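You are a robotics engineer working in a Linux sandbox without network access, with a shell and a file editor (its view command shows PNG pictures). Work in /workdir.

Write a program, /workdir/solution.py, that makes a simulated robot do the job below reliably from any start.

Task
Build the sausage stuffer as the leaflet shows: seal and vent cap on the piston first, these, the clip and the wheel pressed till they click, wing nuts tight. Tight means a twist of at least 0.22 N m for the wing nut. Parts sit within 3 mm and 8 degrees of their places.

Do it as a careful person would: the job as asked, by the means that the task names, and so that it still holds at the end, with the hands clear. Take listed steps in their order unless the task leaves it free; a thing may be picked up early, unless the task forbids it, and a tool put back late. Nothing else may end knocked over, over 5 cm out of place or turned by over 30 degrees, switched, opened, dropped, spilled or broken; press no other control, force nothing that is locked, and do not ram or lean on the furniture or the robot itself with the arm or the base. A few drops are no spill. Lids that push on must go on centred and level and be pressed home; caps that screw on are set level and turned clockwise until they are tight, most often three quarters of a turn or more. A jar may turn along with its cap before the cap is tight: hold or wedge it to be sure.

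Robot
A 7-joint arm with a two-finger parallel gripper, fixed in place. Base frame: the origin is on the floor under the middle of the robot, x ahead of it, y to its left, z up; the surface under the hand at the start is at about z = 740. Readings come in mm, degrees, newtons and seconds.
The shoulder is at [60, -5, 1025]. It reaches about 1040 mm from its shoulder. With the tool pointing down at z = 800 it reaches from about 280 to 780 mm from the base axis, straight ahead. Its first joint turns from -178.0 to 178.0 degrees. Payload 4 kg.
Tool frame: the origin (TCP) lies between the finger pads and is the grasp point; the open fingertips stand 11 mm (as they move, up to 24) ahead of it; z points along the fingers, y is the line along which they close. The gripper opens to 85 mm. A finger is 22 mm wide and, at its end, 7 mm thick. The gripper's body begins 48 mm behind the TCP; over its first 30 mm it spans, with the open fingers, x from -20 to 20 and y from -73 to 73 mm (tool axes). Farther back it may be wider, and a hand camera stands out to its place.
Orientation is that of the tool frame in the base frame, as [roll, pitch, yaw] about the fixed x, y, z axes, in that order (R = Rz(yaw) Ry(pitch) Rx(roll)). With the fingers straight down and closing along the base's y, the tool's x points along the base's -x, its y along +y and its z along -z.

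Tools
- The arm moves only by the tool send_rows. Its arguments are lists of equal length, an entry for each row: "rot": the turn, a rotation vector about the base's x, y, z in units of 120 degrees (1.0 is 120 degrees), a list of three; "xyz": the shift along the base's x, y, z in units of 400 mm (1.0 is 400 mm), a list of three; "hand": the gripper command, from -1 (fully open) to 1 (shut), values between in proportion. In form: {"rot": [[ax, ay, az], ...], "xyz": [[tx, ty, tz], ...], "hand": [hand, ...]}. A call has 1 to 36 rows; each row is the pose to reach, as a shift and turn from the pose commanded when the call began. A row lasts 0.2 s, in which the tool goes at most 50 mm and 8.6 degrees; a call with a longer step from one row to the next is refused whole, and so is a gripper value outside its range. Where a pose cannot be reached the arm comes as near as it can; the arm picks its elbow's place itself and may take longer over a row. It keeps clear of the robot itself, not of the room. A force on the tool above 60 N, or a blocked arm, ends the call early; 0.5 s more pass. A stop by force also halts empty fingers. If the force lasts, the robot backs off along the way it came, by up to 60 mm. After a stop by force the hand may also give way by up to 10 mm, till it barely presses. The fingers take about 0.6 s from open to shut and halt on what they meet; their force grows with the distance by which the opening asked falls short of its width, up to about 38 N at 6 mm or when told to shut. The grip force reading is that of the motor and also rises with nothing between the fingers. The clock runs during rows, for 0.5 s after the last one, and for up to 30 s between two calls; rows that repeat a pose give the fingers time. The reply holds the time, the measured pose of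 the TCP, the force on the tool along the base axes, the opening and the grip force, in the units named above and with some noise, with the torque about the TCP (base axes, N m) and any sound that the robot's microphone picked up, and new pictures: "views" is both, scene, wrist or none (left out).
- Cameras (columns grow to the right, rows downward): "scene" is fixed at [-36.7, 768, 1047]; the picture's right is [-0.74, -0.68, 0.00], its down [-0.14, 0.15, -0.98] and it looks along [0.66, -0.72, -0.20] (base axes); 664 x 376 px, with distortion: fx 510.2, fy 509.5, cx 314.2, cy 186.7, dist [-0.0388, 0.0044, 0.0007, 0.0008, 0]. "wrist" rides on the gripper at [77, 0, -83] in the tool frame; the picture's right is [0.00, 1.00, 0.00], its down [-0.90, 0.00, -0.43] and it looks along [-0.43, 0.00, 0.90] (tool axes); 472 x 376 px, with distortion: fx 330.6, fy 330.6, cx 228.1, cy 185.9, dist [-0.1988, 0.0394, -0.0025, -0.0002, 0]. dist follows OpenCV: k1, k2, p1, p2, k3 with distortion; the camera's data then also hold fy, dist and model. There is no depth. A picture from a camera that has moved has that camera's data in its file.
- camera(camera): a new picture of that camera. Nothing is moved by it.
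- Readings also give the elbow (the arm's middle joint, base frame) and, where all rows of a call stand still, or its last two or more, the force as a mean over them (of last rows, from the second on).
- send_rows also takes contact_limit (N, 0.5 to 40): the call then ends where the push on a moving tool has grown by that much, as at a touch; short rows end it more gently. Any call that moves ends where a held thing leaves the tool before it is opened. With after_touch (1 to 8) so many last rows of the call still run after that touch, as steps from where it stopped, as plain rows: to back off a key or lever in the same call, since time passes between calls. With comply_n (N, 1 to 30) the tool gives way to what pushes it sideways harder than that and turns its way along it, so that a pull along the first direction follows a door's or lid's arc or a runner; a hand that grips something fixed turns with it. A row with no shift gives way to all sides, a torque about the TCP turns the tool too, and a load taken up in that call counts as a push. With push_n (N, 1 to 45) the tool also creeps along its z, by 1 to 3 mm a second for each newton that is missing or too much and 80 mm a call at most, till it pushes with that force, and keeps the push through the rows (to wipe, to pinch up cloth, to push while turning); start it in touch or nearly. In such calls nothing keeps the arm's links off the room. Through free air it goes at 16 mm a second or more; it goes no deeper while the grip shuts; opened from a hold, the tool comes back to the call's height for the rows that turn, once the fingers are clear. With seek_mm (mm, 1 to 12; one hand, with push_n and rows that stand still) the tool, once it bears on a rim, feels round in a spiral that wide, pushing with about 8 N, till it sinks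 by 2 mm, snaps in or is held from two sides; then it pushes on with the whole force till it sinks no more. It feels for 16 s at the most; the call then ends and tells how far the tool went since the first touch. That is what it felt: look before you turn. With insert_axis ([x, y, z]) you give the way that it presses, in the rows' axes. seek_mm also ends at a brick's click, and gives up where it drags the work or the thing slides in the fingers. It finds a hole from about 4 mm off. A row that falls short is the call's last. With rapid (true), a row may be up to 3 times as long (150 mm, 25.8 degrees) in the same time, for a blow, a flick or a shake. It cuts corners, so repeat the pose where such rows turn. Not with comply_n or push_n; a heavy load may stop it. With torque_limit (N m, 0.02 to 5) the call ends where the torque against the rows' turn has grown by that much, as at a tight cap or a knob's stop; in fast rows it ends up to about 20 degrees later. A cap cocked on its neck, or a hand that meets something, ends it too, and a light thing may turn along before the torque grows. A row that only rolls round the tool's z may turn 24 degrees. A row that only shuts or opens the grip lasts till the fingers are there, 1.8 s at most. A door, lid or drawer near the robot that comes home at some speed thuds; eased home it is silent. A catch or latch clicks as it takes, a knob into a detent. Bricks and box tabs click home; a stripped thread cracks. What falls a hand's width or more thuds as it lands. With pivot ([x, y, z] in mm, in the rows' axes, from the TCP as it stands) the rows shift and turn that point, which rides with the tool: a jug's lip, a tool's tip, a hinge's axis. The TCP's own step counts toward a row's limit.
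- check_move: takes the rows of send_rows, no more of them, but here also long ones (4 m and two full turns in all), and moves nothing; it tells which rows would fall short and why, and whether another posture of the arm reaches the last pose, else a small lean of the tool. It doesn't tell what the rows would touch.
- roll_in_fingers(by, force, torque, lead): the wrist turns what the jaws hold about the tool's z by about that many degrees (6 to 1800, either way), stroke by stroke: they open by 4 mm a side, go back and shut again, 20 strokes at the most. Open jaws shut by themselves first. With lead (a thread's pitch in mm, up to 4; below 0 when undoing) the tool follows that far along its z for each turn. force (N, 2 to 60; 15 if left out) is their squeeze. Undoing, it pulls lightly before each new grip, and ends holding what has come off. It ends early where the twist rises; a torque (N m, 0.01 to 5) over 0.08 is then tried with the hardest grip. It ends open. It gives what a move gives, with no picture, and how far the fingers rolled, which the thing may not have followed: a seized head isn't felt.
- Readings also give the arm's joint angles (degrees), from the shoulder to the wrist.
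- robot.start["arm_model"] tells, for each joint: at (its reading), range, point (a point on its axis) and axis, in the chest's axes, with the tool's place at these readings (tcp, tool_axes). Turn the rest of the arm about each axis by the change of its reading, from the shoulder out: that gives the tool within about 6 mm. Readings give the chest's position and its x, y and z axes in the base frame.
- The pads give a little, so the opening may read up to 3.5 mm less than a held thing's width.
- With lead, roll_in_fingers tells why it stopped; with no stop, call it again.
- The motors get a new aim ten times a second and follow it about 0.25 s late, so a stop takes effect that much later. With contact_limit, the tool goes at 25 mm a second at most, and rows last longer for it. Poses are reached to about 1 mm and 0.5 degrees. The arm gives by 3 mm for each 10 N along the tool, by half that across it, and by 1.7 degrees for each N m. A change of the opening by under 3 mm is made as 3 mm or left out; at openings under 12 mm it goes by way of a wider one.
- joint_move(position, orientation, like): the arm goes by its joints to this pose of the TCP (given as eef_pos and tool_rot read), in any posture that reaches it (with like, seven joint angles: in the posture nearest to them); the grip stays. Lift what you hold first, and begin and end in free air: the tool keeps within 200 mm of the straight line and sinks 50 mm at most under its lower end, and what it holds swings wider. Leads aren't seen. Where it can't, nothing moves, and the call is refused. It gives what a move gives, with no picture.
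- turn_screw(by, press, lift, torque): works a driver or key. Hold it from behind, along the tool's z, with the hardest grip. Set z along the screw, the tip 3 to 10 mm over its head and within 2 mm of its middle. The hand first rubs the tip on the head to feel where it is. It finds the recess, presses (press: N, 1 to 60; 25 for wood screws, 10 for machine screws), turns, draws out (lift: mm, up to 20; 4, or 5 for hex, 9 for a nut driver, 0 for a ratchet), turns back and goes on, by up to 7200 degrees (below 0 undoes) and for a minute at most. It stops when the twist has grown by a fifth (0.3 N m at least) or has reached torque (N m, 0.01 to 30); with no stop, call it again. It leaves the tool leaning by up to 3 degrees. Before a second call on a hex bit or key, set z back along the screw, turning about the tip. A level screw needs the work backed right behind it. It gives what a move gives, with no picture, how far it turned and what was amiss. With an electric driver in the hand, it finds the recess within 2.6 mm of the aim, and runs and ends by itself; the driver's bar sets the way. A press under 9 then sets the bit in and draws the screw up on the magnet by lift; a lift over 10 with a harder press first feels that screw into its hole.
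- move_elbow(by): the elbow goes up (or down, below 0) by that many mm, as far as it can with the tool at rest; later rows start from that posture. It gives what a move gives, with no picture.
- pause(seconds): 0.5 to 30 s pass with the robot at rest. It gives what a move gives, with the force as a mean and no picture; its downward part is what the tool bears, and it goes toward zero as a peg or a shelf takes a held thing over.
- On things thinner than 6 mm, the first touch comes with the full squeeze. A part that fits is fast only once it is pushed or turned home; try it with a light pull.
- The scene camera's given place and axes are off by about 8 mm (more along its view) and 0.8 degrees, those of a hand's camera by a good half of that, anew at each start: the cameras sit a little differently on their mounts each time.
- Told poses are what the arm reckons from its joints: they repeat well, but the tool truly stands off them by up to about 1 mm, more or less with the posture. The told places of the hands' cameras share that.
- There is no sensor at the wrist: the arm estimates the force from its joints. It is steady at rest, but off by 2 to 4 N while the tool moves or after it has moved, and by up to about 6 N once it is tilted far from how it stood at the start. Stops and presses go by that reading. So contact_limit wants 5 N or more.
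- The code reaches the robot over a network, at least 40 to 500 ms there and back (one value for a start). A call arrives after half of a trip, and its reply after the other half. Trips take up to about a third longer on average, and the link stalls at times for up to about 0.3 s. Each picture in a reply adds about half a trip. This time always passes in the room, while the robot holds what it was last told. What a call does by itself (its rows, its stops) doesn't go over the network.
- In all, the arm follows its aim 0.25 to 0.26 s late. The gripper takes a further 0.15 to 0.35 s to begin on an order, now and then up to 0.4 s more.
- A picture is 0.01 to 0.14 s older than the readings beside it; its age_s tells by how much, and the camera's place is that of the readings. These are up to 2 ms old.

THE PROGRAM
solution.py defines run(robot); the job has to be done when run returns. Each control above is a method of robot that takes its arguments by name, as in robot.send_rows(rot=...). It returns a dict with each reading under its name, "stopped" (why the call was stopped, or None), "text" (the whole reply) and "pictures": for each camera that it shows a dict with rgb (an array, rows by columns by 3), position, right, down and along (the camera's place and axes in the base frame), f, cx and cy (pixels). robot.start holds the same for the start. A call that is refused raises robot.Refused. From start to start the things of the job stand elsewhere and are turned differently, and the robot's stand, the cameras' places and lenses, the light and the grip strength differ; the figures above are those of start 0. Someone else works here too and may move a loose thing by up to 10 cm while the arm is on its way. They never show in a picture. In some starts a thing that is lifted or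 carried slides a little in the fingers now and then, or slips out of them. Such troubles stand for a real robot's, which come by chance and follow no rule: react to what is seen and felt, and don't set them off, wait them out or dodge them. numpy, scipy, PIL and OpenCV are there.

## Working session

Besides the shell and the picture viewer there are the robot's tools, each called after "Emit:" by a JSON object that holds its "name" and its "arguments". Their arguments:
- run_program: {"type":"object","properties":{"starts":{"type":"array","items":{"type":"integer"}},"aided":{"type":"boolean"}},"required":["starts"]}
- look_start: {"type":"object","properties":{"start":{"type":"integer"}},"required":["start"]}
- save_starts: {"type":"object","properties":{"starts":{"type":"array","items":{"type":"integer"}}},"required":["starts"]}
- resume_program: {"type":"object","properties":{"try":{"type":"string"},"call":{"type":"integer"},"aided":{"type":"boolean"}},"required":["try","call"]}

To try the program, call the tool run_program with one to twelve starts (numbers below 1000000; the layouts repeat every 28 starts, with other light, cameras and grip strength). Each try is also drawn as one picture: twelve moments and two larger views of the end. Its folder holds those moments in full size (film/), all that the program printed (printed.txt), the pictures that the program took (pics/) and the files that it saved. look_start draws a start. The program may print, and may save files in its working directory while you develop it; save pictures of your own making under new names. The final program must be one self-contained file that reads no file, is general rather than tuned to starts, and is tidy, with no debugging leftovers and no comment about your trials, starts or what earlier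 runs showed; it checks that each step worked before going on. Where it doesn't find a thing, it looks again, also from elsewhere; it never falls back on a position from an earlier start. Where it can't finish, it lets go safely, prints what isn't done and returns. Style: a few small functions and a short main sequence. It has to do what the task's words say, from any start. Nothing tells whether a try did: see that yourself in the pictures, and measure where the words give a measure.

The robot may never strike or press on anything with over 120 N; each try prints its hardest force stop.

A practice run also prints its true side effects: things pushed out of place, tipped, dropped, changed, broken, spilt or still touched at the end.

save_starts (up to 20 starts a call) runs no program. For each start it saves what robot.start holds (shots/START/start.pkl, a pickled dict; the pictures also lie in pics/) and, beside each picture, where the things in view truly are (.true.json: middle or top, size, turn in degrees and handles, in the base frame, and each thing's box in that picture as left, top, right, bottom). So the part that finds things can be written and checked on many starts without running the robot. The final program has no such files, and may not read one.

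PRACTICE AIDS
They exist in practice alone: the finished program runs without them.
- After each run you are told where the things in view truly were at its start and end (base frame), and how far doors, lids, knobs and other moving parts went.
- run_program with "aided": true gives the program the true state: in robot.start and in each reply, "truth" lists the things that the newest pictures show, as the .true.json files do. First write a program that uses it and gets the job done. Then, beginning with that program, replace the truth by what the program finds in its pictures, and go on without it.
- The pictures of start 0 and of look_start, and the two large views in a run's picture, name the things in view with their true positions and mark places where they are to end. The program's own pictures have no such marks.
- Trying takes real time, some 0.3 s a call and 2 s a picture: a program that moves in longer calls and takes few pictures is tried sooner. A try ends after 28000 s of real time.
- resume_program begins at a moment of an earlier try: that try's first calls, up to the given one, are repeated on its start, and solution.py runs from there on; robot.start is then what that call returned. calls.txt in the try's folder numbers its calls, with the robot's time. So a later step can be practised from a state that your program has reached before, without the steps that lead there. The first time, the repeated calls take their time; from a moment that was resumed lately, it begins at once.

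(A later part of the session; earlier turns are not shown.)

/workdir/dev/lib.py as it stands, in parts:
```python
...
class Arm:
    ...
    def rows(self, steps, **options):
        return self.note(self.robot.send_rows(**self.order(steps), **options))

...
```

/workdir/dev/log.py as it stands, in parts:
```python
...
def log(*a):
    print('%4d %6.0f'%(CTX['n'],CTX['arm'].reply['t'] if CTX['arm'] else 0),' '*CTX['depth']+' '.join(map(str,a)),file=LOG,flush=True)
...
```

```bash
cd /workdir; cat dev/bench4.py; ls runs/*/meta.pkl | wc -l; df -h /workdir | tail -1; for s in 153 156; do echo == $s; awk '/===== fit the seal/,/===== fit the vent/' runs/075_start$s/log.txt | grep -v -E "align piston|locate|take|pick|find|right" | cut -c1-170 | head -48; done
```

```text
# four-view searches from the logged runs
from bench import *
import re
def sets():
    out=[]
    for f in sorted(glob.glob('/workdir/runs/0[4-9]*/log.txt')+glob.glob('/workdir/runs/039*/log.txt')):
        run=f.split('/')[-2]
        if not os.path.exists(f.replace('log.txt','meta.pkl')): continue
        L=[l for l in open(f).read().split('\n') if not l[12:].strip().startswith(('.','REFUSED'))]; M=None; seen=set()
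        for l,l2 in zip(L,L[1:]):
            if 'locate' in l and 'est-true' in l and 'locate' in l2 and l2.split()[3]==l.split()[3]:
                M=M or metas(run); ns=[m['n'] for m in M]; i,j=ns.index(int(l.split()[0])),ns.index(int(l2.split()[0]))
                if j!=i+3: continue
                name=re.search(r'locate ([a-z ]+\d?) ',l).group(1).strip(); part=NUTS[int(name[-1])] if 'nut' in name else [p for p in KIT if p.name==name][0]
                v=list(map(float,re.search(r'\[(.*?)\]',l).group(1).replace('|','').split())); first=frame(v[:3],v[3:]); c=put(first,part.mesh.bounds.mean(0))
                ts=[t for t in M[i]['truth'] if t['name']==TRUE_NAME[part.name]]
                if not ts or part is STAND: continue
                t=min(ts,key=lambda t:norm(c-t['centre'])); key=(name,tuple(np.round(np.array(t['centre'])/5)),t['tilt'])
                if key in seen: continue
                seen.add(key); out.append((run,i,KIT.index(part),t,first))
    return out
def odd(part,t):
    return min(abs(np.degrees(np.arccos(r[2,2]))-t['tilt'])+abs(put(r,part.mesh.bounds.mean(0))[2]+TABLE-t['centre'][2]) for r in [*rests(part).values()])
if __name__=='__main__':
    S=sets(); pickle.dump(S,open('/workdir/tmp/sets4.pkl','wb')); print(len(S))
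    for q,(run,i,k,t,first) in enumerate(S):
        if odd(KIT[k],t)>5: print(q,run,i,KIT[k].name,vec(t['centre'],0),t['tilt'],'odd %.0f'%odd(KIT[k],t),vec(judge(KIT[k],first,t),0))
185
/dev/vda        252G  9.1G   73G  12% /
== 153
  50    118 ===== fit the seal cpu 42
  50    118 mount seal 0
  50    118  fit seal
  50    118   fetch seal
  79    180      align seal d (-0.0 -0.3 0.0 0.0 0.0 -0.1) m 0.75 [632.7 587.9 740.0 | 0.0 0.0 -3.4] est-true (0.7 -0.1 -0.2) yaw -3/-40 tilt 0
  84    190     TOOK gap 5.8 of 5.4 [660.5 567.7 766.6 | -179.9 -49.6 71.3] (0.3 0.0 -0.1 -0.0 0.4 0.0)
  84    190   insert seal [0.0 0.0 9.0 | 0.0 0.0 -135.0]
  88    201    CARRY seal checks 1 from [660.5 567.7 766.6 | -179.9 -49.6 71.3] to [597.7 27.1 945.6 | 180.0 -49.6 -32.2] q (27 70 -15 62 -62 21 98) (-21 52 -74 116 -77 -
  90    202    align seal d (-0.3 0.3 -0.7 -0.4 -1.3 0.1) m 0.71 [623.3 49.3 919.0 | 1.4 -0.0 -107.2] est-true (0.2 0.3 -1.3) yaw -107/-143 tilt 0
  90    202    SIGHT seal px 1.6 old est-true (0.6 -0.1 -0.6) yaw -107/-143 tilt 0 fit est-true (0.7 0.0 -0.6) yaw -107/-143 tilt 0
  92    210    align seal d (0.1 0.3 -0.7 0.6 0.6 0.0) m 0.63 [623.3 49.8 772.6 | -0.8 0.3 -107.4] est-true (1.3 -0.2 -1.6) yaw -107/-143 tilt 0
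  92    210    SIGHT seal px 0.7 old est-true (1.2 -0.4 -0.9) yaw -107/-143 tilt 0 fit est-true (1.3 -0.2 -0.9) yaw -107/-143 tilt 0
  93    212    lower 21.5
  94    215     . [598.1 26.1 782.9 | -179.5 -50.1 -31.9] F (-1.3 2.1 -0.4) Tz -0.05 gap 5.8  stopped in row 12: the force on the tool changed b 
  94    215    bear 3 (-1.0 1.3 -0.7)
  95    217     . [598.4 26.0 782.9 | -179.4 -50.3 -32.0] F (-1.9 1.7 2.3) Tz -0.06 gap 5.8   
  95    217   IN seal (0.8 -0.2 7.3 -0.0 -0.8 0.3)
  96    218   release
  98    221  confirm seal [0.0 0.0 9.0 | 0.0 0.0 -135.0]
  99    221   align seal d (-0.0 0.5 -7.9 -0.1 0.1 0.1) m 0.72 [623.7 49.2 749.6 | -0.1 -0.1 -106.7] est-true (-0.3 -0.8 -0.7) yaw -107/-143 tilt 0
  99    221   -> 1
  99    221  tamp seal
 112    243   lower 13
 113    246    . [616.3 54.4 779.5 | -179.9 -56.4 -33.1] F (-0.8 3.1 -3.0) Tz -0.33 gap 59.5  stopped in row 8: the force on the tool changed by 
 113    246   bear 34 (-0.1 1.3 -3.4)
 114    247    . [616.5 54.3 779.3 | -179.8 -56.6 -33.3] F (-2.6 3.0 2.7) Tz -0.34 gap 59.5   
 115    249    . [616.6 53.8 775.4 | 179.3 -56.7 -32.5] F (-2.2 2.0 8.1) Tz -0.28 gap 69.1   
 116    251    . [617.6 55.1 777.7 | 178.7 -57.3 -32.3] F (-4.5 1.8 16.3) Tz -0.09 gap 60.5   
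 117    252    . [617.8 55.0 777.4 | 178.6 -57.7 -32.2] F (-3.0 2.5 21.1) Tz -0.05 gap 60.5   
 118    254    . [618.1 55.1 777.0 | 178.1 -58.1 -31.7] F (-3.3 1.9 27.9) Tz -0.11 gap 60.5   
 119    255    . [618.1 55.0 776.9 | 178.0 -58.2 -31.6] F (-3.2 2.0 29.7) Tz -0.08 gap 60.5   
 120    256   . [611.6 54.5 794.2 | -178.0 -54.3 -34.0] F (-1.8 3.0 0.0) Tz -0.25 gap 58.2  stopped in row 2: the held thing left the tool; th 
 121    258  TROUBLE it has not clicked gap 58.2
 121    258 recover
 123    261 mount seal 1
 141    299  confirm seal [0.0 0.0 9.0 | 0.0 0.0 -135.0]
 142    299   align seal d (-0.0 -0.1 -1.7 0.1 0.2 -0.6) m 0.42 [616.9 44.0 755.8 | 0.1 0.2 5.8] est-true (1.9 0.0 0.6) yaw 6/-143 tilt 13
 148    315   align seal d (-0.8 -0.1 -4.3 0.0 -0.4 0.1) m 0.69 [616.1 44.0 753.2 | -0.0 -0.4 6.5] est-true (1.1 0.0 -2.0) yaw 6/-143 tilt 13
 148    315   -> 1
 148    315  tamp seal
 156    331   lower 13
 157    333    . [612.6 55.5 774.7 | -179.6 -56.2 -39.0] F (-1.1 1.7 -0.6) Tz -0.16 gap 59.2   
 157    333   bear 34 (-1.6 1.2 -0.6)
 158    335    . [612.8 55.5 771.1 | -179.7 -56.2 -38.8] F (0.1 2.2 1.7) Tz -0.23 gap 59.2   
 159    336    . [613.3 55.4 770.1 | 179.8 -56.4 -38.5] F (-1.2 2.6 6.4) Tz -0.18 gap 59.5   
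 160    338    . [613.5 55.3 769.3 | 179.4 -56.8 -38.3] F (-1.3 2.0 11.7) Tz -0.29 gap 60.2   
 161    339    . [614.2 55.4 768.6 | 179.3 -57.0 -38.2] F (-2.7 2.1 16.9) Tz -0.22 gap 60.5   
 162    342    . [616.3 56.2 767.4 | 178.2 -57.5 -37.4] F (-3.6 2.6 23.6) Tz -0.23 gap 64.0   
== 156
  49    108 ===== fit the seal cpu 38
  49    108 mount seal 0
  49    108  fit seal
  49    108   fetch seal
  75    158      align seal d (-0.2 -0.1 0.0 0.0 0.0 -0.6) m 0.81 [498.4 556.2 740.0 | 0.0 0.0 0.5] est-true (0.4 -0.8 -0.2) yaw 0/-169 tilt 0
  82    168     TOOK gap 5.5 of 5.4 [464.7 563.0 767.2 | 179.8 -49.9 60.9] (-0.1 0.0 0.5 0.0 0.1 -0.0)
  82    168   insert seal [0.0 0.0 9.0 | 0.0 0.0 90.0]
  86    177    CARRY seal checks 1 from [464.7 563.0 767.2 | 179.8 -49.9 60.9] to [694.5 130.9 946.2 | 180.0 -49.9 23.6] q (69 59 28 104 33 -39 -41) (33 36 41 110 70 -36 
  88    178    align seal d (-0.8 -0.5 0.1 0.2 -1.1 -0.1) m 0.70 [716.7 104.8 918.6 | 0.8 -1.0 -36.6] est-true (0.5 -0.2 -0.6) yaw -37/151 tilt 0
  88    178    SIGHT seal px 2.4 old est-true (1.5 0.2 -0.7) yaw -36/151 tilt 0 fit est-true (1.5 0.2 -0.7) yaw -36/151 tilt 0
  90    185    align seal d (-0.3 -0.2 -0.9 -0.6 1.3 -0.0) m 0.63 [716.8 104.6 773.7 | -1.2 0.5 -36.4] est-true (0.9 -0.4 -1.5) yaw -36/151 tilt 0
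  90    185    SIGHT seal px 1.4 old est-true (1.1 -0.2 -0.6) yaw -36/151 tilt 0 fit est-true (1.1 -0.3 -0.6) yaw -36/151 tilt 0
  93    189    lower 21.5
  94    192     . [694.9 131.7 783.3 | 179.7 -50.3 23.3] F (-0.5 3.1 -1.5) Tz -0.20 gap 5.5  stopped in row 12: the force on the tool changed b 
  94    192    bear 3 (0.3 3.0 -2.4)
  95    193     . [695.0 131.7 783.3 | 179.7 -50.4 23.3] F (-0.4 3.2 -0.2) Tz -0.19 gap 5.5   
  95    193   IN seal (0.7 0.3 7.1 0.0 -0.5 -0.3)
  96    194   release
  98    197  confirm seal [0.0 0.0 9.0 | 0.0 0.0 90.0]
  99    197   align seal d (0.2 -0.9 -6.8 0.3 0.1 -0.3) m 0.78 [717.3 104.8 750.7 | 0.1 0.3 -36.9] est-true (0.3 -0.2 0.4) yaw -37/150 tilt 0
  99    197   -> 1
  99    197  tamp seal
 111    213   lower 13
 112    215    . [709.3 101.1 779.3 | 179.8 -56.8 21.6] F (-1.0 2.1 -1.0) Tz -0.15 gap 59.6  stopped in row 8: the force on the tool changed by 
 112    215   bear 34 (-0.3 2.1 -1.7)
 113    216    . [709.8 101.2 779.2 | 179.8 -57.1 21.6] F (-2.4 2.0 2.6) Tz -0.23 gap 59.6   
 114    218    . [709.9 101.2 779.0 | 179.8 -57.5 21.7] F (-4.0 1.7 8.0) Tz -0.22 gap 59.9   
 115    219    . [710.5 102.3 776.6 | -179.4 -57.7 21.2] F (-2.3 1.9 10.7) Tz -0.29 gap 62.9   
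 116    221    . [711.0 101.3 776.1 | -178.9 -58.0 20.9] F (-2.1 2.6 13.7) Tz -0.28 gap 62.9   
 117    222    . [711.4 101.4 775.8 | -178.5 -58.4 20.6] F (-2.5 2.5 18.2) Tz -0.26 gap 62.9   
 118    223    . [711.8 101.7 775.7 | -178.2 -58.7 20.3] F (-4.5 1.1 23.6) Tz -0.26 gap 62.9   
 119    224    . [712.1 101.7 775.5 | -177.9 -59.2 20.0] F (-4.1 1.5 27.5) Tz -0.27 gap 62.9   
 120    226    . [712.8 101.7 775.3 | -177.7 -59.5 19.8] F (-3.9 1.3 30.2) Tz -0.24 gap 62.9   
 121    227    . [713.0 101.8 775.3 | -177.6 -59.7 19.7] F (-2.9 0.9 32.5) Tz -0.25 gap 62.9   
 122    228   . [700.5 99.8 784.8 | 177.7 -53.1 23.1] F (-0.2 2.8 -1.7) Tz -0.26 gap 58.5  stopped in row 2: the held thing left the tool; th 
 123    229  TROUBLE it has not clicked gap 58.5
 123    229 recover
 125    232 mount seal 1
 142    262  confirm seal [0.0 0.0 9.0 | 0.0 0.0 90.0]
 143    262   align seal d (-0.3 0.5 -6.4 -0.3 -0.1 0.7) m 0.45 [707.2 108.4 751.1 | -0.1 -0.3 -39.2] est-true (0.2 -0.6 -4.2) yaw -39/148 tilt 12
 148    271   align seal d (-0.2 0.4 -5.4 -0.3 -0.2 0.4) m 0.60 [707.3 108.3 752.1 | -0.0 -0.4 -39.5] est-true (0.3 -0.7 -3.2) yaw -39/148 tilt 12
 148    271   -> 1
 148    271  tamp seal
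 161    288   lower 13
 162    290    . [700.1 100.5 773.5 | 179.5 -56.0 20.4] F (-1.5 2.6 -1.5) Tz -0.28 gap 59.2   
 162    290   bear 34 (-0.8 1.9 -2.6)
 163    292    . [700.0 100.4 769.9 | 179.5 -56.0 20.4] F (-1.4 2.6 -2.3) Tz -0.28 gap 59.2   
 164    293    . [700.4 100.2 768.6 | 179.8 -56.4 20.1] F (-1.0 2.5 1.6) Tz -0.26 gap 59.6   
```

```bash
cd /workdir; python3 - <<'EOF'
import glob,re,numpy as np
from scipy.spatial.transform import Rotation as R
for f in sorted(glob.glob('runs/05[3-6]*/log.txt')+glob.glob('runs/061*/log.txt')+glob.glob('runs/075*/log.txt')+glob.glob('runs/04*/log.txt')):
    L=open(f).read().split('\n')
    i=next((k for k,l in enumerate(L) if 'tamp seal' in l),None)
    if i is None: continue
    conf=[l for l in L[i-3:i] if 'align seal' in l]
    if not conf or not conf[-1].endswith('tilt 0'): continue
    al=L[i+1]; m=re.search(r'\[(.*?)\|.*est-true \((.*?)\)',al)
    if not m: continue
    est=np.array(m[1].split(),float); err=np.array(m[2].split(),float); rows=[]
    for l in L[i+2:i+25]:
        g=re.match(r' *\d+ +\d+ +\. \[(.*?)\|(.*?)\] F \((.*?)\) Tz \S+ gap (\S+) (.*)',l)
        if g: rows.append((np.array(g[1].split(),float),np.array(g[2].split(),float),np.array(g[3].split(),float),float(g[4]),g[5]))
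        elif 'bear 34' in l: free=np.array(re.search(r'\((.*?)\)',l)[1].split(),float)
        elif 'lower' not in l: break
    yaw=np.radians(rows[0][1][2]); ax=np.array([[np.cos(yaw),np.sin(yaw)],[-np.sin(yaw),np.cos(yaw)]])
    ck=[k for k,r in enumerate(rows) if 'click' in r[4] or 'snap' in r[4]]
    print(f.split('/')[1],'err',(ax@err[:2]).round(1),'tcp-true',(ax@(rows[0][0]-est+err)[:2]).round(1),'z',rows[0][0][2],'tilt',rows[0][1][1],'gap',rows[0][3],max(r[3] for r in rows),'F',round(max(r[2][2] for r in rows)-free[2]),'CLICK' if ck else '-----')
EOF
```

```text
040_start0 err [0.6 0.4] tcp-true [-9.4 -0.1] z 779.6 tilt -56.4 gap 59.5 60.0 F 24 CLICK
045_start1 err [-0.8 -0.8] tcp-true [-10.3  -1.2] z 779.6 tilt -56.3 gap 59.6 60.4 F 19 CLICK
045_start13 err [-0.4 -1.4] tcp-true [-9.3 -1.6] z 780.0 tilt -56.3 gap 59.7 60.3 F 26 CLICK
045_start15 err [ 0.2 -0.3] tcp-true [-8.7 -0. ] z 779.7 tilt -56.0 gap 59.5 60.0 F 19 CLICK
045_start2 err [0.2 0.6] tcp-true [-8.7  0.2] z 779.8 tilt -56.3 gap 58.8 59.5 F 22 CLICK
045_start22 err [-0.4 -0.2] tcp-true [-9.  -0.2] z 779.8 tilt -56.3 gap 59.5 60.5 F 22 CLICK
045_start4 err [ 0.4 -0.7] tcp-true [-9.1 -0.9] z 779.6 tilt -56.3 gap 59.8 60.8 F 26 CLICK
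045_start8 err [0.1 0.8] tcp-true [-9.9  1. ] z 779.5 tilt -56.3 gap 59.7 59.7 F 21 CLICK
047_start3 err [0.5 0.5] tcp-true [-8.6  0.9] z 779.5 tilt -56.0 gap 59.6 60.4 F 22 CLICK
054_start3 err [ 0.8 -0.1] tcp-true [-8.7 -0.4] z 779.5 tilt -56.0 gap 59.6 60.8 F 22 CLICK
056_start110 err [ 0.4 -0.5] tcp-true [-9.  -0.8] z 780.1 tilt -56.1 gap 59.7 60.4 F 27 CLICK
056_start111 err [ 0.4 -0.6] tcp-true [-9.1 -0.2] z 779.4 tilt -56.1 gap 59.5 59.8 F 16 CLICK
056_start112 err [1.3 0.9] tcp-true [-7.4  0.7] z 780.1 tilt -56.1 gap 59.7 60.0 F 19 CLICK
056_start113 err [-0.7 -1.1] tcp-true [-10.2  -1.4] z 779.6 tilt -56.6 gap 59.7 60.9 F 21 CLICK
056_start114 err [0.3 0.7] tcp-true [-8.9  0.9] z 779.6 tilt -56.2 gap 59.6 65.1 F 33 -----
056_start115 err [1.  0.2] tcp-true [-8.3  0.3] z 779.5 tilt -56.3 gap 59.6 60.8 F 22 CLICK
056_start116 err [0.8 0.3] tcp-true [-8.3  0.2] z 779.4 tilt -56.0 gap 58.8 59.6 F 24 CLICK
056_start117 err [-0.1  0.6] tcp-true [-9.2  0.7] z 779.7 tilt -56.0 gap 59.5 59.5 F 21 CLICK
056_start118 err [ 1.  -0.1] tcp-true [-8.6 -0.6] z 779.9 tilt -56.2 gap 58.8 60.5 F 21 CLICK
056_start119 err [-0.3 -0.1] tcp-true [-9.9  0.2] z 779.6 tilt -56.2 gap 58.8 60.1 F 24 CLICK
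056_start120 err [0.2 0.5] tcp-true [-9.5  1. ] z 779.4 tilt -56.0 gap 59.5 60.0 F 27 CLICK
056_start121 err [0.5 0.2] tcp-true [-8.6  0.2] z 779.3 tilt -56.4 gap 58.8 59.5 F 20 CLICK
061_start110 err [ 0.2 -0.6] tcp-true [-9.  -0.3] z 780.1 tilt -56.0 gap 59.7 60.0 F 20 CLICK
061_start111 err [ 0.3 -0.8] tcp-true [-8.9 -0.3] z 779.3 tilt -56.0 gap 59.5 59.8 F 24 CLICK
061_start114 err [0.5 0.6] tcp-true [-8.7  1.3] z 779.4 tilt -56.0 gap 59.6 60.0 F 25 CLICK
061_start115 err [ 0.4 -0. ] tcp-true [-9.1  0. ] z 779.5 tilt -56.3 gap 59.6 60.8 F 23 CLICK
061_start125 err [-0.8  0.2] tcp-true [-10.4   0.7] z 779.5 tilt -56.3 gap 58.9 60.1 F 23 CLICK
061_start126 err [ 0.  -1.1] tcp-true [-8.9 -1.3] z 779.3 tilt -56.7 gap 59.5 60.0 F 15 CLICK
061_start127 err [0.1 0. ] tcp-true [-9.2  0. ] z 779.7 tilt -56.2 gap 59.5 60.1 F 20 CLICK
061_start128 err [-0.2  0.2] tcp-true [-9.2  0. ] z 779.3 tilt -56.5 gap 59.5 60.8 F 19 CLICK
061_start129 err [-0.1 -0.6] tcp-true [-9.1 -0.1] z 779.6 tilt -55.7 gap 59.1 60.5 F 25 CLICK
061_start130 err [ 0.7 -0.4] tcp-true [-8.2 -0.1] z 779.6 tilt -56.1 gap 59.6 60.1 F 20 CLICK
061_start22 err [-0.3 -0.3] tcp-true [-9.1 -0.7] z 779.8 tilt -56.5 gap 59.5 60.5 F 16 CLICK
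061_start25 err [0.5 0.4] tcp-true [-9.1  0.6] z 780.0 tilt -56.2 gap 59.7 60.4 F 21 CLICK
075_start146 err [-0.3 -0.1] tcp-true [-9.4  0.2] z 778.5 tilt -56.2 gap 59.6 60.9 F 20 CLICK
075_start147 err [-0.4  0.1] tcp-true [-10.    0.7] z 779.2 tilt -55.9 gap 59.7 65.2 F 17 CLICK
075_start149 err [-0.5 -0.1] tcp-true [-9.7  0.6] z 779.7 tilt -55.9 gap 59.0 60.1 F 22 CLICK
075_start150 err [-0.5  0.9] tcp-true [-10.    0.4] z 779.1 tilt -56.2 gap 59.7 69.2 F 23 CLICK
075_start151 err [-0.7 -0.1] tcp-true [-10.4  -0.5] z 779.2 tilt -56.1 gap 58.8 60.4 F 22 CLICK
075_start152 err [-0.6  1.1] tcp-true [-10.    0.9] z 779.9 tilt -56.1 gap 58.8 60.0 F 24 CLICK
075_start153 err [-0.1  0.3] tcp-true [-9.4  0.3] z 779.5 tilt -56.4 gap 59.5 69.1 F 33 -----
075_start154 err [-1.1  1.7] tcp-true [-9.8  1.9] z 779.5 tilt -56.5 gap 59.2 60.8 F 23 CLICK
075_start155 err [-0.2 -0.2] tcp-true [-9.8 -0.1] z 779.0 tilt -56.3 gap 59.3 60.4 F 24 CLICK
075_start156 err [ 0.4 -0.1] tcp-true [-8.6 -0.8] z 779.3 tilt -56.8 gap 59.6 62.9 F 34 -----
075_start157 err [ 0.6 -0.9] tcp-true [-8.7 -1.3] z 779.3 tilt -56.4 gap 59.6 60.1 F 24 CLICK
```

```bash
cd /workdir; ls; wc -l src/*.py; cat build.sh; diff -r old/src_070 src
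```

```text
__pycache__
build.sh
dev
embed.sh
log.txt
old
pics
res.sh
runs
shots
solution.py
src
start0
tmp
  148 src/a_geometry.py
  207 src/b_robot.py
  208 src/c_parts.py
  211 src/d_vision.py
   66 src/e_search.py
  131 src/f_plan.py
  221 src/g_scene.py
  314 src/h_fitter.py
   24 src/i_main.py
 1530 total
#!/bin/sh
# build.sh [addon]: solution.py from the sections, with a development add-on if given
cd /workdir; cat src/*.py dev/dbg.py > dev/lib.py
if [ -n "$1" ]; then cat dev/lib.py "$@" > solution.py; else cat src/*.py > solution.py; fi
python3 -m py_compile solution.py
diff -r old/src_070/f_plan.py src/f_plan.py
4d3
< HEADROOM = 20                            # how far above other things a part is carried
11a11,15
> def overhead(top):
>     """The height at which a part is carried over a thing with that top; over tall things, it has more room to sag."""
>     return top + 20 + (top - TABLE) / 10
> 
> 
65c69
<         lifts = [(self.wide[cells(at)] - at[:, 2]).max() + HEADROOM for at in (put(pose, points) for pose in poses)]
---
>         lifts = [(overhead(self.wide[cells(at)]) - at[:, 2]).max() for at in (put(pose, points) for pose in poses)]
diff -r old/src_070/h_fitter.py src/h_fitter.py
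59c59
<                 return arm.move(goal)
---
>                 return arm.shift(change(arm.pose, goal), contact_limit=10)
196c196
<                 arm.move(goal(height))
---
>                 arm.move(goal(height), contact_limit=12)
```

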